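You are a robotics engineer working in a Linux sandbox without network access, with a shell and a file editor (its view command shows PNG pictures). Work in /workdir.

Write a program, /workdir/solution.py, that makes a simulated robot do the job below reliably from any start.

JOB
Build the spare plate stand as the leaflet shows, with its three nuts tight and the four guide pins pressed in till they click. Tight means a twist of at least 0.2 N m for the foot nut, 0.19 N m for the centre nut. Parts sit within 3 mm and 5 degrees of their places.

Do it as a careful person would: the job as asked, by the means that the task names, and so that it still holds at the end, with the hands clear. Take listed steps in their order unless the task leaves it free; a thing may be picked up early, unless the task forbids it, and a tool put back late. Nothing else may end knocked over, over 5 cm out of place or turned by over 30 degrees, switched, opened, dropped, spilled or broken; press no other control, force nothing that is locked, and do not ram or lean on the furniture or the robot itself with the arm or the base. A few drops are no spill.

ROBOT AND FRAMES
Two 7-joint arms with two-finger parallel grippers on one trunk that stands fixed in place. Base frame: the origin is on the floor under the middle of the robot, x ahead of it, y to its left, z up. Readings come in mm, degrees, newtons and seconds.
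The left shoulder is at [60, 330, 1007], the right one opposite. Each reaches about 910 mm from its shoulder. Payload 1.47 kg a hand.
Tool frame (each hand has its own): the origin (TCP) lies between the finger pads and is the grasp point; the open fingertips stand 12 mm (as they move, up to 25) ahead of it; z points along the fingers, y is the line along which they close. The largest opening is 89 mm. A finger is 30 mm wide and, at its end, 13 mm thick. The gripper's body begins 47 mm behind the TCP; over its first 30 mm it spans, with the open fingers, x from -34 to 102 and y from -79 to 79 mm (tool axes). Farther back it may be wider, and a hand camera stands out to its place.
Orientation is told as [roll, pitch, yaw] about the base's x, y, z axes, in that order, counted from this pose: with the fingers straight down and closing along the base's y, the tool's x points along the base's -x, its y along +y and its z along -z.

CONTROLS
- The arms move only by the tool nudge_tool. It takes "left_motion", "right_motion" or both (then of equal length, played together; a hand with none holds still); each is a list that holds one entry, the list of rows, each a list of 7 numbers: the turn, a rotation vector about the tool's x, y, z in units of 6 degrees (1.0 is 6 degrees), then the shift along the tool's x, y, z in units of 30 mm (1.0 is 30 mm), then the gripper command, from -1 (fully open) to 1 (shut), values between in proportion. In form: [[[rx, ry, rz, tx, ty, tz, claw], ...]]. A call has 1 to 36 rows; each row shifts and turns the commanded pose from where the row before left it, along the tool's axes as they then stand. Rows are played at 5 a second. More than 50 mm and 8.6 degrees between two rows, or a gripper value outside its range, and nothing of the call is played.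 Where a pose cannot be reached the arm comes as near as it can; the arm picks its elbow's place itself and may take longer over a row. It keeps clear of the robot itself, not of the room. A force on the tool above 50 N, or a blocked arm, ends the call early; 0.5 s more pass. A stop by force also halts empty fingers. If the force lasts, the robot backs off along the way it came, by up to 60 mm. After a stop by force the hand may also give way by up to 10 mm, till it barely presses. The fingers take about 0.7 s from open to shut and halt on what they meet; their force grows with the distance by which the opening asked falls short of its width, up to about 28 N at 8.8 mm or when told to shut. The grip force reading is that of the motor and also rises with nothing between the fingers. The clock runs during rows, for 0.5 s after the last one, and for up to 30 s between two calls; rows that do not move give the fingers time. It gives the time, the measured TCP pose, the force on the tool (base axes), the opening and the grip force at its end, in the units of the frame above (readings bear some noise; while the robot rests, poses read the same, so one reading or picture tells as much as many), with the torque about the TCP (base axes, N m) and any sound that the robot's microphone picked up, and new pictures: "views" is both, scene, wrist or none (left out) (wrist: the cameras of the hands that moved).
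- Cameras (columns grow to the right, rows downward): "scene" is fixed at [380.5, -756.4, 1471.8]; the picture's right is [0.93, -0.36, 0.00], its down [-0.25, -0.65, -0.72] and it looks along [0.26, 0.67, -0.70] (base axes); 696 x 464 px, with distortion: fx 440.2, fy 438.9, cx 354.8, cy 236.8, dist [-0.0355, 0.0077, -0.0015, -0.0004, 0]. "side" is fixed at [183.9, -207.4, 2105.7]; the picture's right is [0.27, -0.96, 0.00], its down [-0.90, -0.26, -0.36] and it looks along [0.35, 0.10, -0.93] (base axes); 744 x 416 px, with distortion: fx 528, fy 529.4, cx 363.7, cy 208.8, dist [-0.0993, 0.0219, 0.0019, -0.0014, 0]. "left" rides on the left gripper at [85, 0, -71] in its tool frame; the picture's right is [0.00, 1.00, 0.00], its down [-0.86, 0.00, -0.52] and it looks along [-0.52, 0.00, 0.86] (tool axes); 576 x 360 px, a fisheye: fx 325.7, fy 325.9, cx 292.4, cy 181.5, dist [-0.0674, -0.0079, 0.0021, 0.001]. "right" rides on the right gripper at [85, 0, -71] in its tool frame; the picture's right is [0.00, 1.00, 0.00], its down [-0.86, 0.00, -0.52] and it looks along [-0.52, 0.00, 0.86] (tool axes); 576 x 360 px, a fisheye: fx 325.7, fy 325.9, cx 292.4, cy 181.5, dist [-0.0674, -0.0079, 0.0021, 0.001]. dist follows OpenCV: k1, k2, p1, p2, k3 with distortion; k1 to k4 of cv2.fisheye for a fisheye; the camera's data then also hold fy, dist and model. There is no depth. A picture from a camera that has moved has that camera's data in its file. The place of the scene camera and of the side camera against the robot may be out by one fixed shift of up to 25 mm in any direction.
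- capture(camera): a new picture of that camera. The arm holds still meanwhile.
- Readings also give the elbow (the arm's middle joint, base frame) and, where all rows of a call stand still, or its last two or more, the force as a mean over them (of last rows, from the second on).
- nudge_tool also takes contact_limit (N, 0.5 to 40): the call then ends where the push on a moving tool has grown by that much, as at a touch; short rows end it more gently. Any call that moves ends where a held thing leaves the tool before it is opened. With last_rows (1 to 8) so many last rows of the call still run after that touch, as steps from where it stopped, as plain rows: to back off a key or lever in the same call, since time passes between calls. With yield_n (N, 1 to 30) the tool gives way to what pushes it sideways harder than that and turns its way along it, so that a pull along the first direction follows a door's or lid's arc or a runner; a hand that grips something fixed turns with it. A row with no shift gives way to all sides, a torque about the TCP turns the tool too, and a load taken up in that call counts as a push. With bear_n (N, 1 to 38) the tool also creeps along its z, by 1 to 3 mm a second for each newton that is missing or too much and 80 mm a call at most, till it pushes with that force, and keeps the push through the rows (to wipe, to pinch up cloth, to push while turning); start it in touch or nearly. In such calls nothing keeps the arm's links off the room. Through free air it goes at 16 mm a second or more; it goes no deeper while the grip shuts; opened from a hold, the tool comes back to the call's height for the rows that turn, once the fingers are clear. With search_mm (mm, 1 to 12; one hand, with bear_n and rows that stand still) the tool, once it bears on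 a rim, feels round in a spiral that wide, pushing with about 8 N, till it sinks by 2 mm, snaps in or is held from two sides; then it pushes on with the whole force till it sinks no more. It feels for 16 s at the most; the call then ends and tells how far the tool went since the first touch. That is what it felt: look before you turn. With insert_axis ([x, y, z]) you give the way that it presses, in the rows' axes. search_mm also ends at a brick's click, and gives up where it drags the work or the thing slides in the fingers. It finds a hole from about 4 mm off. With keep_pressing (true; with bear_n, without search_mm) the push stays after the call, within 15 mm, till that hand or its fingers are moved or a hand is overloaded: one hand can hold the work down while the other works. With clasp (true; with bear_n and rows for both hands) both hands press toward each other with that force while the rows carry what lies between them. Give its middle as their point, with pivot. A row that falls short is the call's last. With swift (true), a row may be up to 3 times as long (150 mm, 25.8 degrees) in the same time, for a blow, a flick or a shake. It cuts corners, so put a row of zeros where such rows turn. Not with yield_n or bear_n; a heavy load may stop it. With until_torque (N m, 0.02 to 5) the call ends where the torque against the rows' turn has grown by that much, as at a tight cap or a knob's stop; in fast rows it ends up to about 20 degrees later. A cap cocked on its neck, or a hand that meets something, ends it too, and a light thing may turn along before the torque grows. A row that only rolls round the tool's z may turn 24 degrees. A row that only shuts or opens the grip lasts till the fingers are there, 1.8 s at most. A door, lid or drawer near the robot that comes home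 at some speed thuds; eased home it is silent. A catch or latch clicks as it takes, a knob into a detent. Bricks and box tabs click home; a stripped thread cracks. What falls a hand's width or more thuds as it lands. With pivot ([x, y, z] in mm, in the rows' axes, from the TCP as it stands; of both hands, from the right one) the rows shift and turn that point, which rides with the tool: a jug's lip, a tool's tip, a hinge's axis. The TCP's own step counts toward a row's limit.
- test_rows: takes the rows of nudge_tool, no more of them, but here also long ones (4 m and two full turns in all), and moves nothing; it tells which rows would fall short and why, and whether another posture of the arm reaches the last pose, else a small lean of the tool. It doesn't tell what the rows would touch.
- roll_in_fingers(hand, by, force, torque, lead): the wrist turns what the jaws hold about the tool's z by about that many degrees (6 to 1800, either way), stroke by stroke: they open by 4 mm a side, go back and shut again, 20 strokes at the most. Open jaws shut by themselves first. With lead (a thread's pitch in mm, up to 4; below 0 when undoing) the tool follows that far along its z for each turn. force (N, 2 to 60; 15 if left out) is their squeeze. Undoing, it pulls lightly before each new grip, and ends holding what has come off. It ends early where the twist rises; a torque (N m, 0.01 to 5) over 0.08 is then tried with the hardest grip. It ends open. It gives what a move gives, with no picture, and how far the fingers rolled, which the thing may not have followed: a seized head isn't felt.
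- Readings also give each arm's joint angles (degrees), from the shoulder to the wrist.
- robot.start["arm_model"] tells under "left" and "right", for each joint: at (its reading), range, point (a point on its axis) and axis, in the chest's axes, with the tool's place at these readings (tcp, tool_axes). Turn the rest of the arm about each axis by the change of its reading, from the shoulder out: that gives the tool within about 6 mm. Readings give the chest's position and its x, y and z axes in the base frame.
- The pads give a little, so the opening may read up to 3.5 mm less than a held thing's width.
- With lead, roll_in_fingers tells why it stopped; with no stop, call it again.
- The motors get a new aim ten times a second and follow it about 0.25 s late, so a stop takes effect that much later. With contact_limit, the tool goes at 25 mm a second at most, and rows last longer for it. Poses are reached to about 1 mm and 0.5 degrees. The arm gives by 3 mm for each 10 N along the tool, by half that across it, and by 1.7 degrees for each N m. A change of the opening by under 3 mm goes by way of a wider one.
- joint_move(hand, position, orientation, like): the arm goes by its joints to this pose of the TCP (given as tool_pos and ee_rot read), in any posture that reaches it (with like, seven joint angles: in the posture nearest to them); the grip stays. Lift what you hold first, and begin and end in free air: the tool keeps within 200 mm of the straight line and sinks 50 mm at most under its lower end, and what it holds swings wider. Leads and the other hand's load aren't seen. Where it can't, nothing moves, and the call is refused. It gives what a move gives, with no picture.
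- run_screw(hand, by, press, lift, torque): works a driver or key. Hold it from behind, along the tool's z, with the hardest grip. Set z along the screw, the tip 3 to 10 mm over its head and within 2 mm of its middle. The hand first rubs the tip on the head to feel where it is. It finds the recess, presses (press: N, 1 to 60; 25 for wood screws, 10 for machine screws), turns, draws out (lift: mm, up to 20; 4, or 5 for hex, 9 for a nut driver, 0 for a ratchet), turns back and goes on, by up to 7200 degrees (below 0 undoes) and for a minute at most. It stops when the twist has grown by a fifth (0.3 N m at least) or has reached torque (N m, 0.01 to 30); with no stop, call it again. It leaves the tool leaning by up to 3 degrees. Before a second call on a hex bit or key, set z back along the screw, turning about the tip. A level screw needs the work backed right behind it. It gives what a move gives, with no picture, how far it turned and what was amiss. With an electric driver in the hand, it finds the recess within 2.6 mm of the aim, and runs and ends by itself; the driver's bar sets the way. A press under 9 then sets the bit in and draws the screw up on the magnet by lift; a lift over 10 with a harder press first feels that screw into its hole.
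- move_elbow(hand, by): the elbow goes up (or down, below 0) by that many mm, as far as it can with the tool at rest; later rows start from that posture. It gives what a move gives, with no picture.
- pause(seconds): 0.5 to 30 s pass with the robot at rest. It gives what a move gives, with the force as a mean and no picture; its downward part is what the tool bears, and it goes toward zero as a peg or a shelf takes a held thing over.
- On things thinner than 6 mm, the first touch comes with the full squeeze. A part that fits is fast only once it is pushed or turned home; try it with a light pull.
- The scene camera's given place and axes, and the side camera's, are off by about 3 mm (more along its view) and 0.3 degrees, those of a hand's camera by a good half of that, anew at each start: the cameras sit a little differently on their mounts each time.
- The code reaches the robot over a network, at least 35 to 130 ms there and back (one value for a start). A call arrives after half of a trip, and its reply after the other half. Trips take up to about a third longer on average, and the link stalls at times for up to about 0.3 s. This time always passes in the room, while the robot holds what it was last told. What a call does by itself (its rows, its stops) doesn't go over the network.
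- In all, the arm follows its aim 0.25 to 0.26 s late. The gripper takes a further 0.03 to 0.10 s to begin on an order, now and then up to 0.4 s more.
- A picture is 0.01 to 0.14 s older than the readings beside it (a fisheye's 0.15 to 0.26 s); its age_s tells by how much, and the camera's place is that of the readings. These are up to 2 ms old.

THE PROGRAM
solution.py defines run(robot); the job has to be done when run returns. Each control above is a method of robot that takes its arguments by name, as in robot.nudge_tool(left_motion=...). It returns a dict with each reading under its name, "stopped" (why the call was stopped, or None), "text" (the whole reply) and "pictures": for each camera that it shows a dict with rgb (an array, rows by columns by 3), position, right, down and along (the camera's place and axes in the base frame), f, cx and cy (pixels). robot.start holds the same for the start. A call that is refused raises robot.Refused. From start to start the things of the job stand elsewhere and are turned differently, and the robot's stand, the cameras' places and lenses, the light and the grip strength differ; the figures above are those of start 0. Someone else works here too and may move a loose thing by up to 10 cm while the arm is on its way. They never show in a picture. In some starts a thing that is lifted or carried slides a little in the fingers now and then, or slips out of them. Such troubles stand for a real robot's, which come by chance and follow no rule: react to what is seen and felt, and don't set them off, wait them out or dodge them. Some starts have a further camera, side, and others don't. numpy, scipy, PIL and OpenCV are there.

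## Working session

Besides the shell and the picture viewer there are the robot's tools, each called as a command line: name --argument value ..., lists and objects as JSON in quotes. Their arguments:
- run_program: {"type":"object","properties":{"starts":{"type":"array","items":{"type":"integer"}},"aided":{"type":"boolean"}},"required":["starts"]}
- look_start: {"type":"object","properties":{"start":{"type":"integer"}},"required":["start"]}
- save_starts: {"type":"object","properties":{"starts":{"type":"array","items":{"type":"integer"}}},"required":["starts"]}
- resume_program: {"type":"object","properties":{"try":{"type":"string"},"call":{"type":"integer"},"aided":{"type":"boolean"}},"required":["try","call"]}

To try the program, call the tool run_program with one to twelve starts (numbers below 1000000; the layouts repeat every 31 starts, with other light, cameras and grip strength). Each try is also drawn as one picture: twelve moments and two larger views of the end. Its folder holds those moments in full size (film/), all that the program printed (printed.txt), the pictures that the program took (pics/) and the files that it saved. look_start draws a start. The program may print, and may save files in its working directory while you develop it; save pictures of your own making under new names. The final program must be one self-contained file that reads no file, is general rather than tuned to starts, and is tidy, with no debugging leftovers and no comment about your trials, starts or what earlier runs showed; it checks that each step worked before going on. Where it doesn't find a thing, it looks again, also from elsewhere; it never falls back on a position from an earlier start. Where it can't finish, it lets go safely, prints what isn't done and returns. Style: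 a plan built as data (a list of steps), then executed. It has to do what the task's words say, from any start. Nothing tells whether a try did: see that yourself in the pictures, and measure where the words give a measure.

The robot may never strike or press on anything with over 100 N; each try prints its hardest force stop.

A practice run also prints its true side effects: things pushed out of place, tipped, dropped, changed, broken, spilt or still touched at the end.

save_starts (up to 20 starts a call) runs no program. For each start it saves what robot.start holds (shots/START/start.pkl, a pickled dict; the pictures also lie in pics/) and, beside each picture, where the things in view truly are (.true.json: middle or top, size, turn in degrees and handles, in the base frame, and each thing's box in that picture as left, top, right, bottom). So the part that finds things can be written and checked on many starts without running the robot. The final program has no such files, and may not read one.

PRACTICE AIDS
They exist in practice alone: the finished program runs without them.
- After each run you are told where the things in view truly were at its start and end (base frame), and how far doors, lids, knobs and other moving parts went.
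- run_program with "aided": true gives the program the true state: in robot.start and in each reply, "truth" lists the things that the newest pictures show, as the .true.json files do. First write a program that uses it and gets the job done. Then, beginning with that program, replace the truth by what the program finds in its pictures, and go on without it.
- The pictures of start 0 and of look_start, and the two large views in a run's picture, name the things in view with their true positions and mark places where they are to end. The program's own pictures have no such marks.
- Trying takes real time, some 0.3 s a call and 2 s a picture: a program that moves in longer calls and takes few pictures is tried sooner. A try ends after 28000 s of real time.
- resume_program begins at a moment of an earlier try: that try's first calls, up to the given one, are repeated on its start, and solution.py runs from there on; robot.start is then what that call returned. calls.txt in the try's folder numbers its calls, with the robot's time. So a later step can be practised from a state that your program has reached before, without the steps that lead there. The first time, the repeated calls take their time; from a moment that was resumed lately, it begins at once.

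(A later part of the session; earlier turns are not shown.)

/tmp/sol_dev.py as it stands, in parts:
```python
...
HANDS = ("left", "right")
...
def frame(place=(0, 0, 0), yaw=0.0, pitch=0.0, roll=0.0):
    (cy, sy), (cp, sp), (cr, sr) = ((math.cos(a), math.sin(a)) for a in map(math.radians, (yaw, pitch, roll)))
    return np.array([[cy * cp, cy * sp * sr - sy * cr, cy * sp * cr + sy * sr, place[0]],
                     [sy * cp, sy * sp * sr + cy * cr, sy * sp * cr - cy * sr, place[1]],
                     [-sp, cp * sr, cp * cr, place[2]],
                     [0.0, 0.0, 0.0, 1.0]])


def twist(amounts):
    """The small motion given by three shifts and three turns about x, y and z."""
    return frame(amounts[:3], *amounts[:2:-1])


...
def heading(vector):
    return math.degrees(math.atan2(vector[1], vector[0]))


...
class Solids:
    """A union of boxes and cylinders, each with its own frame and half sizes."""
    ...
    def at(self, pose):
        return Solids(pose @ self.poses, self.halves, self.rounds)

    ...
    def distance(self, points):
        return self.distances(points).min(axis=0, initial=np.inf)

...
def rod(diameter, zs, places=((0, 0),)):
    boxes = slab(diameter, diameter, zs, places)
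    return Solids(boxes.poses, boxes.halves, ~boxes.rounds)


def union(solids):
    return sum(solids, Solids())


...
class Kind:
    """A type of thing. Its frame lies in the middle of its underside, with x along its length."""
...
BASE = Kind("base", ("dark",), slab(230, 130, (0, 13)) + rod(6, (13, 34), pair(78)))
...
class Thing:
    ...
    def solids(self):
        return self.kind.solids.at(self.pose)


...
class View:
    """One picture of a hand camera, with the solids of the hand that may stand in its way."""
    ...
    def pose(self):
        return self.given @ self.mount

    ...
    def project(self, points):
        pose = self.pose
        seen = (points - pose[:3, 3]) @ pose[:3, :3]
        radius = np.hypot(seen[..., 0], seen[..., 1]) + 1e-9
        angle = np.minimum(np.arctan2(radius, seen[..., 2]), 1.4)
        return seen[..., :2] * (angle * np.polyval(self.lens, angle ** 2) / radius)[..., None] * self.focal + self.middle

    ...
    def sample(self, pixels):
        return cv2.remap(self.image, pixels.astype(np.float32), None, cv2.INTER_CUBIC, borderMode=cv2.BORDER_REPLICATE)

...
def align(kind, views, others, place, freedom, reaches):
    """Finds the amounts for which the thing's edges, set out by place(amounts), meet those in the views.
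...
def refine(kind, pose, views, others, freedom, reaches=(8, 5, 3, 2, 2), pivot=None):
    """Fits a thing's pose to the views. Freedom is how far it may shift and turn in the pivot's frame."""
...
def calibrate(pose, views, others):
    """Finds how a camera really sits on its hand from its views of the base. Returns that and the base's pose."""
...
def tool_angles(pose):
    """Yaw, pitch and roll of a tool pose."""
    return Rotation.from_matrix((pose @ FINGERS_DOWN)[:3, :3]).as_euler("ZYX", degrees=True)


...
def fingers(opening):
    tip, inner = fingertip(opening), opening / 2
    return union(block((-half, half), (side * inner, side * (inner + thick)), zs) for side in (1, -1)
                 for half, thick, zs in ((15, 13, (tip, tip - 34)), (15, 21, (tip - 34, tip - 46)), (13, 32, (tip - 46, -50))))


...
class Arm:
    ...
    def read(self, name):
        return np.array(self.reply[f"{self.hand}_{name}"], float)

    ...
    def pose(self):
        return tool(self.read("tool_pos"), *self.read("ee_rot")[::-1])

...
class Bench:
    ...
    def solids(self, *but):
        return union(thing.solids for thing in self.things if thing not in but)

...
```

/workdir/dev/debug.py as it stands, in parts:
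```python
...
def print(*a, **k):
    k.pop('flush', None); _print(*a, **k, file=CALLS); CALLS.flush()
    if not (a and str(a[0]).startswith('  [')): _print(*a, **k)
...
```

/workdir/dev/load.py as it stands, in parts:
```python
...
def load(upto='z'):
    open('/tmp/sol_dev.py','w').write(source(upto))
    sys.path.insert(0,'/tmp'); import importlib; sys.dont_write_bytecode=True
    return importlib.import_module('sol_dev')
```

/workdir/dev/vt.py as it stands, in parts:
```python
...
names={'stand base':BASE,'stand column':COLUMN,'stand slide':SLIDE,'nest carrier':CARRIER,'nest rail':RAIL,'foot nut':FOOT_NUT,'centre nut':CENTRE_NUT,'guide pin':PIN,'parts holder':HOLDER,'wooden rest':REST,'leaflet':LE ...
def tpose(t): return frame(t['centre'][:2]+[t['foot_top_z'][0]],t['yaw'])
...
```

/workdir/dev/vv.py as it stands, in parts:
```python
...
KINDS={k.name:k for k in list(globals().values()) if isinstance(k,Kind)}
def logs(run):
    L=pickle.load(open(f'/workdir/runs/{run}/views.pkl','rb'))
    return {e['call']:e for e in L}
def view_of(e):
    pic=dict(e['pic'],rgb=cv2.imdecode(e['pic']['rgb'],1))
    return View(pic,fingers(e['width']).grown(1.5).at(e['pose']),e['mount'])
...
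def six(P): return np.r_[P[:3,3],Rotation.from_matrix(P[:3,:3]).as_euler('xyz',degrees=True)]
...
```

View /tmp/a.png

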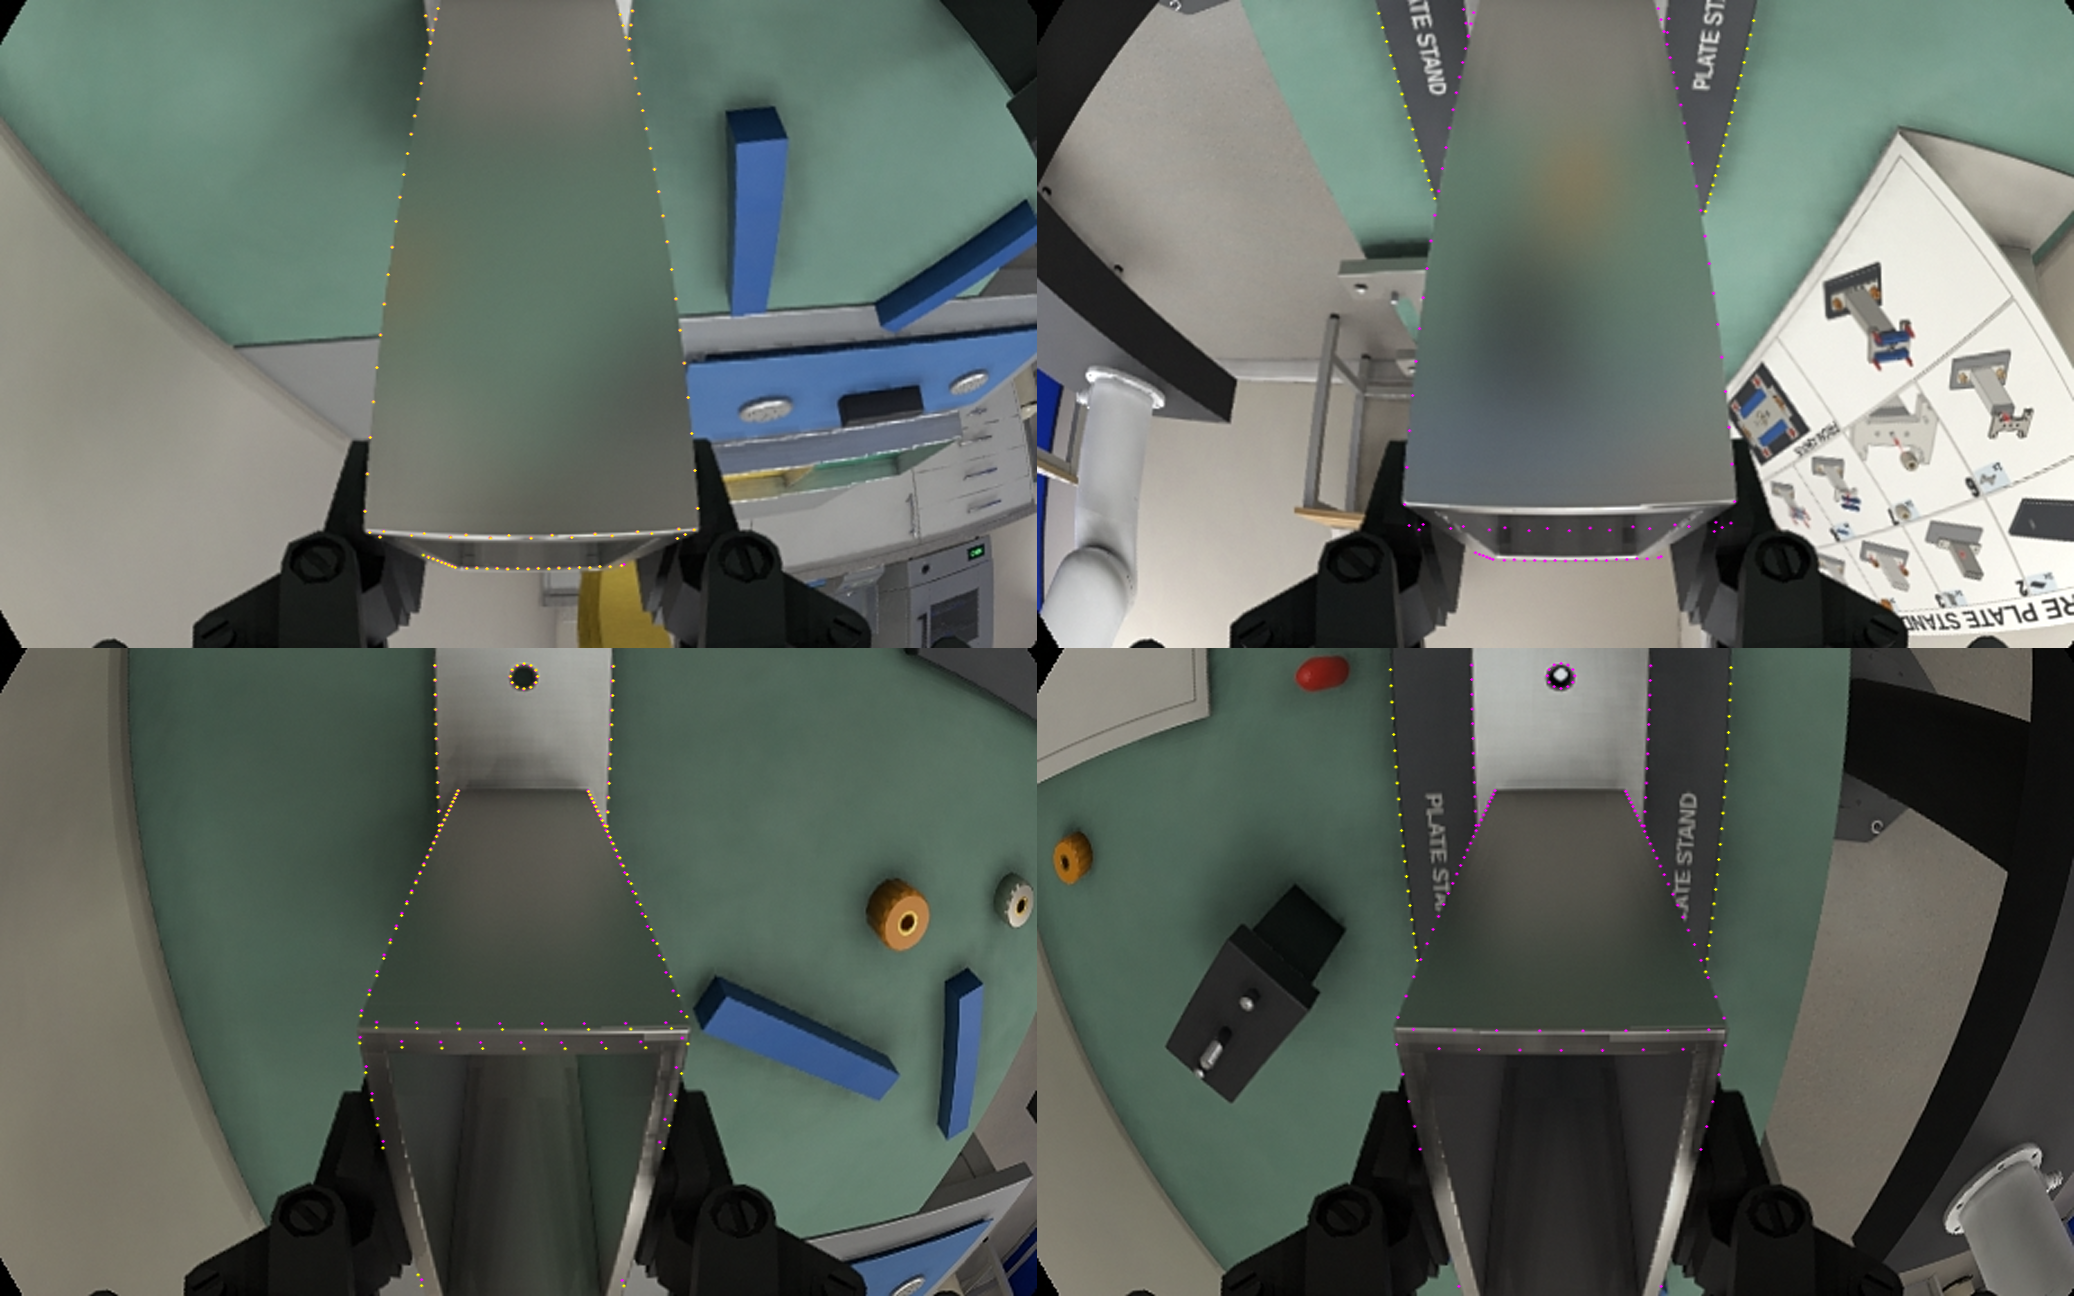

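```bash
cd /workdir; cat > /tmp/c3.py <<'E'
exec(open('/workdir/dev/vv.py').read().split("if __name__")[0])
for run in ('012_start11','012_start1','012_start2'):
    L=logs(run); E=list(L.values())
    B=[p for n,p,l,ld in E[-1]['things'] if n=='base'][0]
    oth=union(KINDS[n].solids.at(p) for n,p,l,ld in E[16]['things'] if n!='base')
    print(run,[t['centre'] for t in E[8]['truth'] if t['name']=='stand base'])
    for h in HANDS:
        V=[view_of(e) for e in E[:16] if e['hand']==h]
        for name,vs in (('3',V[-3:]),('all-1',V[1:]),('all',V),('low',V[1:-3])):
            m,P,s=calibrate(B,vs,oth); print(' ',h,name,six(m),six(P)[[0,1,5]],round(s,2))
for run in ('011_start9','011_start25'):
    out,tr=pickle.load(open(f'/workdir/runs/{run}/data.pkl','rb'))
    B=tpose([t for t in tr if t['name']=='stand base'][0]); print(run,B[:2,3])
    for h in HANDS:
        V=[View(o[2],fingers(o[4]).at(o[3]),np.eye(4)) for o in out if o[0]=='cal' and o[1]==h]
        for name,ix in (('all',range(10)),('far',(0,4,8,9)),('near',(1,2,3,5,6,7)),('3',(0,3,7))):
            m,P,s=calibrate(B,[V[i] for i in ix],Solids()); print(' ',h,name,six(m),six(P)[[0,1,5]],round(s,2))
E
OMP_NUM_THREADS=1 python /tmp/c3.py; cat runs/012_start11/pics/009_left.json | head -c 1500
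```

```text
012_start11 [[480.0, 25.0, 757.0]]
  left 3 [ 1.07  1.45  1.93 -0.05  0.02  0.08] [480.23  24.46  90.09] 0.94
  left all-1 [ 1.31  1.63  2.02  0.02 -0.05  0.21] [480.    24.49  89.88] 0.93
  left all [ 1.26  1.55  2.03  0.01 -0.04  0.21] [480.    24.48  89.88] 0.93
  left low [ 0.1   1.    1.95  0.03 -0.04  0.23] [480.44  25.59  89.81] 0.94
  right 3 [ 0.38  1.15 -1.07 -0.11 -0.04 -0.02] [480.9   25.39  90.03] 0.91
  right all-1 [ 0.54  1.09 -1.06 -0.11 -0.08  0.03] [480.93  25.44  89.93] 0.89
  right all [ 0.84  0.72 -1.   -0.17 -0.13  0.03] [480.93  25.4   89.93] 0.88
  right low [ 0.13  0.05 -2.05 -0.06 -0.07 -0.1 ] [481.25  26.58  89.85] 0.88
012_start1 [[580.0, -75.0, 757.0]]
  left 3 [ 1.74  1.05 -0.44 -0.03  0.09  0.03] [580.03 -74.7   90.08] 0.93
  left all-1 [ 1.67  1.34 -0.2   0.04  0.1   0.13] [579.93 -74.66  89.97] 0.94
  left all [ 1.8   1.08 -0.13 -0.    0.08  0.14] [579.92 -74.64  89.96] 0.95
  left low [ 0.06  0.58 -0.17  0.06  0.09  0.14] [580.79 -72.89  89.93] 0.96
  right 3 [ 0.43  0.5  -3.45 -0.04 -0.01 -0.01] [580.31 -74.22  90.05] 0.91
  right all-1 [-0.06  0.64 -3.44  0.01  0.08  0.05] [580.33 -74.03  90.  ] 0.87
  right all [-0.3   0.66 -3.64  0.03  0.13  0.04] [580.37 -73.83  90.01] 0.88
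  right low [ 0.06 -0.02 -2.77 -0.08 -0.1  -0.07] [579.48 -72.24  90.11] 0.92
012_start2 [[630.0, 75.0, 757.0]]
  left 3 [-0.25  0.64  1.85 -0.05 -0.03 -0.  ] [629.58  75.67  90.12] 0.87
  left all-1 [-0.73  1.55  2.14  0.13  0.06  0.17] [629.49  75.71  89.99] 0.93
  left all [-0.82  1.42  2.18  0.11  0.07  0.17] [629.48  75.71  89.99] 0.93
  left low [-0.05  0.59  2.11  0.19  0.07  0.19] [630.8   75.04  89.97] 0.96
  right 3 [ 0.31  1.89 -2.52 -0.07  0.01  0.01] [629.93  75.69  90.15] 0.95
  right all-1 [ 0.03  1.84 -2.47 -0.08  0.07  0.17] [630.01  75.7   90.  ] 0.93
  right all [-0.21  2.04 -2.52 -0.05  0.11  0.18] [630.01  75.72  90.  ] 0.94
  right low [ 0.04  0.12 -1.36 -0.02 -0.07  0.22] [632.49  76.66  89.99] 0.92
011_start9 [430.  25.]
  left all [ 1.84  1.67 -1.8  -0.2   0.08  0.08] [429.95  25.15 -89.93] 0.9
  left far [ 1.33  1.85 -1.02 -0.17  0.13  0.05] [429.76  25.46 -89.93] 0.95
  left near [ 1.63  1.68 -1.93 -0.19  0.15  0.05] [430.    25.   -89.89] 0.88
  left 3 [ 1.95  2.47 -1.25 -0.04  0.08  0.02] [430.09  25.1  -89.89] 0.93
  right all [-1.38 -0.09  1.09 -0.16  0.03  0.01] [429.54  25.43 -89.95] 0.89
  right far [-0.98  0.55  1.56 -0.06 -0.02 -0.  ] [429.32  25.32 -90.03] 0.91
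  right near [-0.86  0.02  0.93 -0.12 -0.11  0.06] [429.67  25.53 -90.  ] 0.86
  right 3 [-0.91  0.63  1.33 -0.01 -0.07 -0.  ] [429.71  25.7  -89.93] 0.9
011_start25 [530.  25.]
  left all [ 0.97  0.16 -0.22 -0.16  0.19  0.12] [529.53  24.53 -89.91] 0.92
  left far [ 1.58  0.46  0.28 -0.1   0.1   0.04] [529.46  24.77 -89.88] 0.95
  left near [ 1.24  0.3  -0.3  -0.12  0.14  0.08] [529.59  24.47 -89.85] 0.89
  left 3 [ 1.13  1.    0.23 -0.    0.17  0.03] [529.62  24.59 -89.8 ] 0.9
  right all [ 0.87 -0.89 -0.07 -0.08  0.05 -0.21] [529.91  25.06 -89.91] 0.89
  right far [ 0.84 -0.    0.32  0.05  0.04 -0.01] [529.76  24.72 -90.11] 0.91
  right near [ 1.24 -0.77 -0.14 -0.03 -0.07 -0.16] [530.04  25.24 -90.  ] 0.86
  right 3 [ 1.09 -0.3   0.36  0.04 -0.05  0.  ] [530.11  25.13 -90.16] 0.88cat: runs/012_start11/pics/009_left.json: No such file or directory
```

```bash
cd /workdir; cat > /tmp/c4.py <<'E'
exec(open('/workdir/dev/vv.py').read().split("if __name__")[0])
def cal2(pose,views,others,kind=BASE):
    def place(a):
        for v in views: v.mount=twist(a[6:])
        return frame(pose[:3,3])@twist(a[:6])@frame(-pose[:3,3])@pose
    a,s=align(kind,views,others,place,(10,10,3,0.2,0.2,3,2,2,2,.2,.2,.2),(6,4,3,2,2))
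    return twist(a[6:]),place(a),s
top=Kind('base',('dark',),BASE.solids); top.edges=BASE.edges[BASE.edges[:,0,2]>12.9]
for run in ('011_start9','011_start25'):
    out,tr=pickle.load(open(f'/workdir/runs/{run}/data.pkl','rb'))
    B=tpose([t for t in tr if t['name']=='stand base'][0]); print(run,B[:2,3])
    for h in HANDS:
        V=[View(o[2],fingers(o[4]).at(o[3]),np.eye(4)) for o in out if o[0]=='cal' and o[1]==h]
        for k in (BASE,top):
          for name,ix in (('all',range(10)),('far',(0,4,8,9)),('near',(1,2,3,5,6,7))):
            m,P,s=cal2(B,[V[i] for i in ix],Solids(),k); print(' ',h,k is top,name,six(m),six(P),round(s,2))
        # per view free fits
        m,P,s=cal2(B,V,Solids(),top)
        for v,o in zip(V,[o for o in out if o[0]=='cal' and o[1]==h]):
            Q,s=refine(top,P,[v],Solids(),(3,3,3,.1,.1,1),(4,3,2,2)); print('      ',six(Q)-six(P),round(s,2),np.round(tool_angles(o[3])),round(norm(v.pose[:3,3]-P[:3,3])))
E
OMP_NUM_THREADS=1 python /tmp/c4.py
```

```text
011_start9 [430.  25.]
  left False all [ 1.83  1.6  -1.62 -0.2   0.09  0.05] [429.95  25.17 739.82   0.1   -0.02 -89.9 ] 0.9
  left False far [ 1.28  2.23 -1.94 -0.17  0.13  0.05] [429.66  25.55 741.03  -0.03  -0.09 -89.92] 0.96
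  left False near [ 1.67  1.51 -1.33 -0.19  0.15 -0.02] [430.02  25.   739.4    0.12   0.03 -89.81] 0.88
  left True all [ 1.97  1.99 -0.54 -0.11  0.05  0.19] [430.01  25.19 739.07  -0.03  -0.02 -90.06] 0.9
  left True far [ 1.34  2.04 -1.07 -0.17  0.14  0.04] [429.74  25.46 740.3   -0.02  -0.06 -89.92] 0.96
  left True near [ 2.    2.08 -0.49 -0.06  0.06  0.13] [430.06  25.04 738.84  -0.01   0.02 -89.99] 0.89
       [-0.04 -0.06  0.6  -0.01 -0.    0.  ] 0.96 [180.  15.   0.] 315
       [ 0.12 -0.2  -0.17 -0.01  0.02 -0.08] 0.96 [180.   0.   0.] 240
       [-0.23 -0.21 -0.37  0.    0.   -0.01] 0.92 [-120.   10.   -0.] 244
       [ 0.05 -0.01 -0.13  0.   -0.    0.01] 0.89 [-80.  20.   0.] 245
       [-0.11  0.28  0.23  0.    0.   -0.05] 0.95 [-80.   0.   0.] 344
       [-0.   -0.36 -0.14  0.   -0.01  0.1 ] 0.84 [-180.   30.    0.] 248
       [ 0.11  0.05  0.16 -0.   -0.01  0.03] 0.85 [120.   0.   0.] 244
       [ 0.04 -0.2   0.26  0.    0.   -0.03] 0.93 [70. 10. -0.] 240
       [ 0.39  1.6  -0.95 -0.   -0.    0.16] 0.93 [ 70. -10.  -0.] 364
       [ 0.32  0.25  0.87 -0.   -0.    0.11] 0.99 [180.  25.   0.] 414
  right False all [-1.41 -0.15  1.86 -0.12  0.02  0.09] [429.57  25.34 739.23   0.06   0.08 -90.03] 0.89
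  right False far [-0.93  0.77  1.   -0.07 -0.02 -0.  ] [429.25  25.33 740.66  -0.01   0.07 -90.04] 0.9
  right False near [-0.83 -0.15  1.67 -0.11 -0.13  0.13] [429.69  25.46 739.27   0.05   0.04 -90.08] 0.86
  right True all [-1.58  0.29  3.09  0.    0.07 -0.05] [429.63  25.34 738.31  -0.01   0.07 -89.89] 0.9
  right True far [-0.93  0.64  1.72 -0.07 -0.02 -0.  ] [429.25  25.28 740.14  -0.01   0.09 -90.04] 0.9
  right True near [-1.32  0.31  2.68  0.01  0.   -0.03] [429.74  25.41 738.58  -0.06   0.04 -89.9 ] 0.87
       [-0.    0.11  0.25 -0.   -0.    0.03] 0.94 [180.  15.  -0.] 311
       [ 0.14 -0.14  0.28 -0.02 -0.02 -0.03] 0.89 [-180.    0.    0.] 237
       [-0.05  0.13 -0.17 -0.   -0.   -0.02] 0.83 [120.  10.  -0.] 240
       [ 0.19  0.22 -0.02 -0.    0.    0.04] 0.84 [80. 20. -0.] 241
       [-0.31 -0.54  0.79  0.   -0.   -0.05] 0.94 [80.  0. -0.] 340
       [ 0.04  0.12  0.08  0.   -0.   -0.01] 0.83 [180.  30.   0.] 244
       [ 0.09 -0.29 -0.21 -0.    0.01 -0.01] 0.92 [-120.    0.   -0.] 239
       [ 0.03  0.08 -0.15 -0.   -0.    0.03] 0.94 [-70.  10.  -0.] 235
       [-0.17 -0.57 -0.58  0.    0.02 -0.05] 0.91 [-70. -10.  -0.] 359
       [-0.14  0.14  1.48  0.    0.   -0.02] 0.97 [180.  25.  -0.] 410
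011_start25 [530.  25.]
  left False all [ 0.94 -0.02  0.33 -0.16  0.21  0.05] [529.56  24.58 739.41   0.01  -0.09 -89.83] 0.91
  left False far [ 1.53  0.95 -0.68 -0.09  0.11  0.05] [529.34  24.85 741.14  -0.04  -0.1  -89.88] 0.95
  left False near [ 1.2  -0.01  0.57 -0.12  0.16 -0.03] [529.61  24.53 739.04   0.03  -0.01 -89.75] 0.89
  left True all [ 0.88  0.19  0.95 -0.11  0.21  0.16] [529.58  24.64 738.99  -0.03  -0.12 -89.96] 0.91
  left True far [ 1.58  0.72  0.13 -0.1   0.11  0.05] [529.39  24.82 740.46  -0.04  -0.11 -89.87] 0.95
  left True near [ 1.28  0.29  1.01 -0.06  0.13  0.08] [529.61  24.57 738.75  -0.    -0.02 -89.89] 0.88
       [ 0.04  0.14  0.63 -0.01 -0.01  0.05] 0.94 [-180.   15.    0.] 312
       [ 0.65  0.05  0.11 -0.01  0.02  0.  ] 0.95 [180.   0.  -0.] 240
       [-0.05 -0.27 -0.06  0.    0.    0.09] 0.95 [-120.   10.    0.] 243
       [ 0.09 -0.11 -0.27 -0.    0.    0.02] 0.9 [-80.  20.   0.] 243
       [-0.26  0.28  0.47  0.    0.    0.04] 0.94 [-80.   0.   0.] 341
       [-0.04 -0.06 -0.25  0.   -0.   -0.05] 0.85 [180.  30.  -0.] 246
       [ 0.07  0.06  0.02 -0.01 -0.01  0.02] 0.89 [120.  -0.   0.] 243
       [-0.14 -0.41  0.51  0.    0.   -0.05] 0.93 [70. 10. -0.] 238
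       [ 0.14  0.81 -0.28  0.   -0.02 -0.11] 0.95 [ 70. -10.  -0.] 363
       [ 0.21 -0.19  0.81 -0.    0.    0.07] 0.99 [180.  25.   0.] 413
  right False all [ 0.83 -1.49  1.7  -0.07  0.03 -0.04] [530.01  24.97 738.14   0.02  -0.01 -90.1 ] 0.88
  right False far [ 0.84 -0.2   0.66  0.04  0.04 -0.02] [529.81  24.7  739.57  -0.01   0.02 -90.1 ] 0.91
  right False near [ 1.17 -1.45  1.63 -0.03 -0.08  0.01] [530.06  25.16 738.06   0.04  -0.04 -90.18] 0.87
  right True all [ 0.74 -1.04  2.62  0.03  0.06 -0.19] [530.04  24.89 737.56  -0.11   0.02 -89.93] 0.9
  right True far [ 0.83 -0.34  1.33  0.04  0.04 -0.02] [529.83  24.66 739.07  -0.01   0.03 -90.09] 0.91
  right True near [ 0.9  -0.96  2.3   0.07  0.   -0.11] [530.09  25.06 737.63  -0.06  -0.01 -90.05] 0.86
       [ 0.14 -0.05  0.05  0.   -0.01 -0.03] 0.94 [180.  15.   0.] 308
       [ 0.2  -0.05  0.03 -0.02 -0.02  0.08] 0.91 [-180.   -0.    0.] 237
       [ 0.01  0.5  -0.08 -0.   -0.   -0.02] 0.85 [120.  10.   0.] 240
       [-0.02  0.38 -0.13 -0.   -0.   -0.03] 0.83 [80. 20.  0.] 242
       [-0.12 -0.37  0.2  -0.   -0.01  0.02] 0.86 [80.  0.  0.] 338
       [-0.09  0.24 -0.19  0.   -0.01  0.04] 0.89 [180.  30.  -0.] 244
       [ 0.02 -0.15 -0.06 -0.    0.01 -0.02] 0.91 [-120.    0.    0.] 241
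       [-0.    0.14  0.14  0.   -0.    0.01] 0.92 [-70.  10.   0.] 238
       [-0.04 -0.75 -0.24  0.    0.01 -0.02] 0.92 [-70. -10.  -0.] 359
       [-0.01  0.12  1.04 -0.    0.    0.12] 0.99 [-180.   25.   -0.] 410
```

```bash
cd /workdir; cat > /tmp/c5.py <<'E'
exec(open('/workdir/dev/vv.py').read().split("if __name__")[0])
L=logs('013_start11')
# radial edge profile on horizontal planes
def prof(v,c,z,rs,a0,a1):
    an=np.radians(np.linspace(a0,a1,40)); P=np.stack([c[0]+rs[:,None]*np.cos(an),c[1]+rs[:,None]*np.sin(an),np.full((len(rs),len(an)),z)],-1)
    s=v.sample(v.project(P)); g=norm(s[2:]-s[:-2],axis=2).mean(1); r=rs[1:-1]
    return [(round(r[i],2),round(float(g[i]),2)) for i in range(1,len(g)-1) if g[i]>g[i-1] and g[i]>=g[i+1] and g[i]>0.06]
for name,calls,h,c0,D in (('foot nut',(175,178,181,184),16,(526,249),25.6),('centre nut',(187,190,193,196),13,(440,232),23.8)):
    V=[view_of(L[c]) for c in calls]
    k=Kind('x',(),rod(D,(h-.01,h)),rod(7.4,(h-1,h))+rod(11,(h-1,h)))
    P,s=refine(k,frame((*c0,740)),V,Solids(),(3,3,3,0,0,0),(5,3,2,2)); print(name,six(P),s)
    for v in V:
        Q,s=refine(k,P,[v],Solids(),(3,3,0,0,0,0),(3,2,2)); az=heading(v.pose[:3,3]-Q[:3,3]); print(six(Q)[:3],round(s,2))
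        print('   near',prof(v,Q[:3,3],Q[2,3]+h,np.arange(2,16,.1),az-50,az+50)); print('   far ',prof(v,Q[:3,3],Q[2,3]+h,np.arange(2,16,.1),az+130,az+230))
        print('   side',prof(v,Q[:3,3],Q[2,3]+h,np.arange(2,16,.1),az+80,az+100),prof(v,Q[:3,3],Q[2,3]+h,np.arange(2,16,.1),az-100,az-80))
        print('   bott',prof(v,Q[:3,3],Q[2,3]+1,np.arange(10,17,.1),az-60,az+60), prof(v,Q[:3,3],Q[2,3]+h/2,np.arange(11,17,.1),az-90,az-82),prof(v,Q[:3,3],Q[2,3]+h/2,np.arange(11,17,.1),az+82,az+90))
E
OMP_NUM_THREADS=1 python /tmp/c5.py | sed 's/np.float64//g'
```

```text
foot nut [525.64 248.71 741.1    0.     0.     0.  ] 0.868421052631579
[525.49 248.67 741.1 ] 1.0
   near [((3.5), 2.68), ((5.4), 0.86), ((6.4), 0.19), ((11.4), 0.11), ((12.5), 1.0), ((14.2), 0.57)]
   far  [((2.3), 0.68), ((3.6), 1.82), ((5.4), 0.59), ((13.2), 0.65)]
   side [((2.4), 0.45), ((3.0), 0.75), ((3.6), 2.37), ((3.8), 2.35), ((4.5), 1.16), ((5.3), 1.4), ((6.3), 0.15), ((11.4), 0.17), ((12.1), 0.63), ((13.2), 0.6), ((13.7), 0.61), ((14.2), 0.41), ((14.7), 0.18), ((15.2), 0.07), ((15.6), 0.06)] [((2.3), 0.35), ((2.9), 1.1), ((3.6), 3.57), ((4.3), 0.66), ((5.3), 0.65), ((5.9), 0.33), ((6.7), 0.09), ((11.7), 0.09), ((12.7), 0.73), ((13.6), 0.65), ((14.1), 0.53), ((14.6), 0.29)]
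   bott [((11.0), 0.72), ((12.7), 0.48), ((13.2), 0.51), ((15.6), 0.09), ((16.0), 0.1), ((16.6), 0.13)] [((11.9), 0.15), ((12.8), 0.66), ((13.4), 0.68), ((13.8), 0.59), ((14.4), 0.5), ((14.9), 0.28), ((16.7), 0.07)] [((11.7), 0.27), ((12.5), 0.81), ((13.2), 0.41), ((13.7), 0.6), ((14.2), 0.61), ((14.8), 0.4), ((15.3), 0.17)]
[525.69 248.79 741.1 ] 1.0
   near [((2.8), 0.37), ((4.0), 2.84), ((5.4), 1.04), ((12.6), 1.18), ((14.8), 0.46)]
   far  [((2.2), 0.34), ((3.8), 2.72), ((5.6), 1.39), ((6.8), 0.17), ((12.6), 0.59)]
   side [((2.3), 0.19), ((2.7), 0.13), ((3.8), 3.53), ((4.4), 1.39), ((5.3), 1.38), ((5.8), 0.96), ((6.6), 0.28), ((7.5), 0.06), ((11.3), 0.08), ((12.1), 0.32), ((12.7), 1.38), ((13.4), 0.75), ((13.9), 0.49), ((14.4), 0.3)] [((2.4), 0.17), ((3.3), 1.3), ((3.8), 3.07), ((4.7), 0.62), ((5.4), 2.13), ((5.9), 0.48), ((11.5), 0.17), ((12.3), 0.75), ((13.3), 0.52), ((13.7), 0.53), ((14.1), 0.36), ((15.1), 0.07)]
   bott [((10.4), 0.13), ((11.7), 0.14), ((12.6), 0.2), ((13.5), 0.57)] [((11.2), 0.59), ((11.7), 0.63), ((12.7), 0.28), ((13.2), 0.5), ((13.7), 0.64), ((14.1), 0.6), ((14.7), 0.35)] [((11.6), 1.41), ((12.5), 0.45), ((13.1), 0.48), ((13.6), 0.65), ((14.0), 0.61), ((14.5), 0.31), ((15.1), 0.08)]
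[525.9  248.78 741.1 ] 0.79
   near [((3.2), 1.31), ((4.6), 0.31), ((5.9), 0.14), ((12.0), 0.48), ((13.5), 0.17), ((14.7), 0.46)]
   far  [((3.7), 2.03), ((4.9), 1.01), ((6.2), 0.33), ((12.9), 0.46)]
   side [((2.4), 0.23), ((3.1), 1.54), ((3.7), 1.3), ((4.4), 1.1), ((5.2), 0.46), ((6.6), 0.09), ((7.3), 0.07), ((11.6), 0.13), ((12.2), 0.34), ((12.9), 0.54), ((13.4), 0.66), ((13.8), 0.58), ((15.5), 0.09)] [((3.6), 1.66), ((4.1), 0.81), ((4.9), 0.43), ((5.5), 0.27), ((11.6), 0.17), ((12.6), 0.61), ((13.3), 0.63), ((13.8), 0.47)]
   bott [((10.2), 0.11), ((10.4), 0.11), ((11.0), 0.12), ((13.2), 0.73), ((15.8), 0.1)] [((11.4), 0.26), ((12.2), 0.49), ((12.8), 0.43), ((13.4), 0.6), ((13.7), 0.64), ((14.3), 0.34), ((14.8), 0.17), ((15.5), 0.06)] [((11.2), 0.36), ((11.8), 0.39), ((12.3), 0.37), ((13.3), 0.74), ((13.8), 0.59), ((14.3), 0.37), ((14.7), 0.16), ((15.4), 0.06)]
[525.8  248.64 741.1 ] 0.71
   near [((3.5), 1.2), ((6.0), 0.17), ((12.5), 0.62), ((14.6), 0.14)]
   far  [((2.4), 0.82), ((3.3), 1.39), ((3.5), 1.43), ((5.1), 0.57), ((7.4), 0.07), ((11.7), 0.23), ((12.7), 0.27)]
   side [((2.7), 0.27), ((3.5), 2.04), ((3.9), 1.77), ((4.7), 1.41), ((5.3), 0.75), ((6.3), 0.13), ((10.1), 0.07), ((11.4), 0.19), ((12.6), 0.5), ((13.1), 0.56), ((13.6), 0.49), ((14.5), 0.1)] [((2.3), 0.22), ((3.2), 1.44), ((3.7), 0.94), ((4.2), 0.86), ((5.2), 0.22), ((9.2), 0.08), ((11.2), 0.09), ((12.3), 0.43), ((12.9), 0.52), ((13.3), 0.47)]
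   bott [((11.3), 0.11), ((11.6), 0.11), ((13.8), 0.95), ((15.9), 0.09)] [((11.2), 0.25), ((11.7), 0.21), ((12.4), 0.97), ((12.9), 0.27), ((13.2), 0.22), ((13.8), 1.04), ((14.6), 0.18)] [((12.6), 0.43), ((13.4), 1.0), ((13.9), 0.95), ((14.7), 0.19)]
centre nut [439.99 231.92 741.14   0.     0.     0.  ] 0.7631578947368421
[439.67 231.87 741.14] 0.92
   near [((3.6), 2.67), ((5.3), 0.57), ((11.5), 2.01), ((13.7), 0.32), ((14.1), 0.36)]
   far  [((2.4), 0.79), ((3.3), 1.79), ((5.4), 0.52), ((7.9), 0.15), ((8.5), 0.13), ((9.7), 0.06), ((11.5), 0.73), ((12.5), 0.4), ((15.7), 0.07)]
   side [((2.7), 0.89), ((3.6), 2.11), ((4.1), 1.62), ((4.6), 1.11), ((5.2), 0.51), ((5.7), 0.5), ((6.2), 0.34), ((6.7), 0.14), ((8.2), 0.08), ((10.2), 0.17), ((11.9), 1.82), ((12.8), 0.61), ((15.6), 0.13)] [((2.3), 1.01), ((3.1), 2.16), ((3.6), 1.88), ((4.8), 0.59), ((5.5), 1.02), ((6.2), 0.16), ((8.4), 0.07), ((10.5), 0.28), ((11.5), 2.19), ((12.3), 0.97), ((13.0), 0.25), ((14.3), 0.06)]
   bott [((10.5), 1.39), ((12.2), 0.23), ((12.9), 0.41), ((15.7), 0.1), ((15.9), 0.1), ((16.7), 0.09)] [((11.8), 2.58), ((12.6), 1.32), ((13.3), 0.25), ((13.8), 0.09), ((14.1), 0.06), ((16.0), 0.07), ((16.6), 0.09)] [((11.9), 1.82), ((12.5), 0.88), ((13.4), 0.37), ((14.0), 0.07), ((15.3), 0.07), ((15.9), 0.09), ((16.2), 0.09)]
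[440.18 231.95 741.14] 0.58
   near [((2.2), 0.39), ((3.8), 2.29), ((5.3), 0.61), ((11.5), 2.34), ((13.6), 0.54), ((15.1), 0.14), ((15.7), 0.17)]
   far  [((3.6), 1.98), ((4.0), 2.07), ((11.9), 2.17), ((13.0), 0.22)]
   side [((2.2), 0.13), ((2.7), 0.91), ((3.4), 2.5), ((3.9), 1.94), ((4.4), 1.17), ((4.9), 0.84), ((5.3), 1.03), ((5.7), 0.85), ((6.2), 0.27), ((6.7), 0.07), ((10.6), 0.08), ((11.0), 0.32), ((11.7), 4.34), ((12.3), 0.62), ((12.7), 0.65), ((13.6), 0.08), ((15.6), 0.08)] [((2.2), 0.16), ((2.8), 0.46), ((3.2), 1.01), ((3.7), 2.44), ((4.1), 2.55), ((4.5), 1.2), ((5.1), 0.82), ((5.5), 0.86), ((10.8), 0.33), ((11.6), 3.1), ((12.4), 1.14), ((13.0), 0.22)]
   bott [((11.1), 0.13), ((11.3), 0.13), ((12.5), 0.47), ((15.0), 0.14), ((15.4), 0.14), ((15.7), 0.14), ((16.0), 0.14)] [((11.3), 1.03), ((11.8), 0.14), ((12.5), 0.52), ((13.4), 0.1), ((13.8), 0.07), ((14.5), 0.07), ((16.2), 0.07)] [((11.4), 1.52), ((12.2), 0.28), ((12.8), 0.32), ((13.3), 0.26), ((15.7), 0.11), ((16.2), 0.07)]
[440.17 231.72 741.14] 0.87
   near [((2.5), 0.28), ((3.5), 1.53), ((5.1), 0.29), ((5.3), 0.29), ((11.3), 0.43), ((12.0), 0.27), ((13.0), 0.19), ((14.1), 0.51), ((15.3), 0.15)]
   far  [((3.0), 1.41), ((3.3), 1.42), ((3.6), 1.46), ((4.8), 0.9), ((11.8), 0.12)]
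   side [((2.5), 0.52), ((3.1), 1.5), ((3.5), 1.86), ((4.3), 0.92), ((4.9), 0.38), ((5.5), 0.59), ((6.4), 0.08), ((10.4), 0.08), ((11.3), 0.6), ((12.2), 0.46), ((12.7), 0.3), ((13.5), 0.07), ((13.8), 0.07), ((15.4), 0.06)] [((2.8), 0.86), ((3.4), 2.53), ((4.2), 0.74), ((4.7), 0.48), ((5.3), 0.5), ((5.7), 0.52), ((6.8), 0.06), ((10.3), 0.08), ((11.5), 0.57), ((12.1), 0.27), ((12.8), 0.37), ((13.5), 0.08), ((14.2), 0.09), ((14.7), 0.07)]
   bott [((11.3), 0.13), ((12.7), 0.47), ((13.9), 0.06), ((14.7), 0.1), ((15.3), 0.11), ((15.7), 0.11), ((16.0), 0.12), ((16.5), 0.12)] [((11.5), 0.1), ((12.0), 0.23), ((13.0), 0.55), ((13.6), 0.09), ((15.0), 0.07)] [((11.6), 0.47), ((13.1), 0.6), ((13.9), 0.12), ((14.4), 0.07), ((15.9), 0.11)]
[439.98 231.88 741.14] 0.76
   near [((3.4), 1.22), ((5.8), 0.2), ((9.4), 0.06), ((11.5), 0.32), ((12.2), 0.25), ((12.9), 0.24), ((13.7), 0.23), ((14.9), 0.46), ((15.1), 0.46)]
   far  [((3.4), 1.41), ((5.0), 0.66), ((11.5), 0.17), ((11.7), 0.17)]
   side [((3.1), 1.61), ((3.5), 1.69), ((4.4), 0.49), ((5.0), 0.42), ((5.6), 0.51), ((6.4), 0.08), ((8.5), 0.06), ((10.3), 0.1), ((11.1), 0.35), ((12.1), 0.51)] [((2.6), 0.53), ((3.3), 1.92), ((4.1), 0.56), ((4.6), 0.71), ((4.9), 0.63), ((5.5), 0.4), ((5.9), 0.27), ((6.9), 0.07), ((7.4), 0.07), ((7.8), 0.08), ((8.2), 0.07), ((9.8), 0.11), ((10.1), 0.11), ((10.8), 0.29), ((11.6), 1.08), ((12.6), 0.46), ((12.9), 0.45), ((13.8), 0.07)]
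   bott [((11.1), 0.11), ((12.9), 0.51), ((14.8), 0.09), ((15.3), 0.08), ((16.0), 0.08)] [((11.6), 0.13), ((12.3), 0.18), ((13.2), 0.77), ((13.7), 0.23), ((15.4), 0.1)] [((11.9), 0.28), ((12.6), 0.92), ((13.1), 0.51), ((13.6), 0.08), ((16.0), 0.07)]
```

```bash
cd /workdir; cat > /tmp/c6.py <<'E'
exec(open('/workdir/dev/vv.py').read().split("if __name__")[0])
import copy
def inset(k,b):
    k=copy.copy(k); e=k.edges.copy(); n=len(e); 
    sel=k.solids.distance(e[:,0]+0.2*(e[:,1]+e[:,2]))>0.25
    e[sel,0]-=b*(e[sel,1]+e[sel,2]); k.edges=e; return k
import sol_dev
for run in ('011_start9','011_start25'):
    out,tr=pickle.load(open(f'/workdir/runs/{run}/data.pkl','rb'))
    B=tpose([t for t in tr if t['name']=='stand base'][0]); print(run,B[:2,3])
    for h in HANDS:
      for b in (0,0.3,0.6):
        V=[View(o[2],fingers(o[4]).at(o[3]),np.eye(4)) for o in out if o[0]=='cal' and o[1]==h]
        sol_dev.BASE=inset(BASE,b)
        m,P,s=calibrate(B,V,Solids()); m2,_,_=calibrate(B,[V[i] for i in (0,4,8,9)],Solids()); print(' ',h,b,six(m),six(m2)[:3],round(s,2))
        for n in ('stand slide','stand column','nest rail','guide pin'):
            W=[View(o[2],fingers(o[4]).at(o[3]),m) for o in out if o[0]==n and o[1]==h]
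            if not W: continue
            t=min([t for t in tr if t['name']==n],key=lambda t:t['centre'][0]); k=names[n]
            Q,s=refine(k,tpose(t),W,Solids(),(3,3,3,0,0,3),(6,4,3,2,2))
            print('       ',n,round(Q[2,3],2),round(s,2),[round(float(refine(k,Q,[w],Solids(),(3,3,3,0,0,3),(3,2,2))[0][2,3]),1) for w in W])
E
OMP_NUM_THREADS=1 python /tmp/c6.py
```

```text
011_start9 [430.  25.]
  left 0 [ 1.84  1.67 -1.8  -0.2   0.08  0.08] [ 1.33  1.85 -1.02] 0.9
        stand slide 740.96 0.68 [741.6, 739.1, 738.6]
        stand column 740.32 0.81 [740.9, 739.9, 740.0]
        nest rail 740.13 0.94 [740.5, 740.7, 740.5]
  left 0.3 [ 1.73  1.42 -0.76 -0.2   0.12  0.02] [1.54 1.57 0.15] 0.93
        stand slide 740.63 0.66 [740.6, 738.3, 737.8]
        stand column 740.04 0.8 [740.1, 739.1, 739.1]
        nest rail 739.8 0.95 [739.7, 740.0, 739.8]
  left 0.6 [ 1.9   1.62 -0.8  -0.15  0.08  0.03] [ 1.61  1.96 -0.05] 0.84
        stand slide 740.59 0.65 [740.7, 738.3, 737.7]
        stand column 739.81 0.81 [740.0, 739.1, 739.1]
        nest rail 739.68 0.95 [739.7, 740.0, 739.7]
  right 0 [-1.38 -0.09  1.09 -0.16  0.03  0.01] [-0.98  0.55  1.56] 0.89
        guide pin 740.03 0.79 [737.9, 739.5, 739.3]
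  right 0.3 [-1.36 -0.41  2.15 -0.18  0.01  0.07] [-1.01  0.3   2.94] 0.92
        guide pin 739.71 0.79 [737.4, 738.9, 738.8]
  right 0.6 [-1.2   0.77  1.29  0.07 -0.04 -0.  ] [-0.82  0.19  0.21] 0.72
        guide pin 740.35 0.79 [738.2, 739.9, 739.5]
011_start25 [530.  25.]
  left 0 [ 0.97  0.16 -0.22 -0.16  0.19  0.12] [1.58 0.46 0.28] 0.92
        stand slide 741.3 0.79 [741.9, 738.7, 739.4]
        stand column 740.75 0.9 [740.6, 741.1, 740.8]
        nest rail 741.07 0.97 [740.6, 740.9, 740.9]
  left 0.3 [ 0.9  -0.06  0.88 -0.16  0.21  0.11] [1.7  0.14 1.63] 0.94
        stand slide 740.63 0.74 [740.9, 737.8, 738.5]
        stand column 740.47 0.86 [739.7, 740.2, 739.9]
        nest rail 740.82 0.97 [739.8, 740.3, 740.5]
  left 0.6 [ 1.42  0.72 -0.01 -0.04  0.14  0.03] [ 1.41  0.51 -0.11] 0.83
        stand slide 741.43 0.78 [741.9, 738.7, 739.3]
        stand column 740.64 0.91 [740.5, 741.1, 740.7]
        nest rail 741.26 0.95 [740.8, 740.8, 741.0]
  right 0 [ 0.87 -0.89 -0.07 -0.08  0.05 -0.21] [ 0.84 -0.    0.32] 0.89
        guide pin 740.09 0.79 [737.7, 739.3, 739.5]
  right 0.3 [ 0.94 -1.27  1.05 -0.11  0.02 -0.2 ] [ 0.85 -0.35  1.69] 0.91
        guide pin 739.77 0.78 [737.2, 738.7, 739.0]
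  right 0.6 [ 0.86 -0.56  0.69  0.04  0.   -0.01] [ 0.37 -0.38 -0.14] 0.76
        guide pin 740.13 0.75 [737.6, 739.2, 739.5]
```

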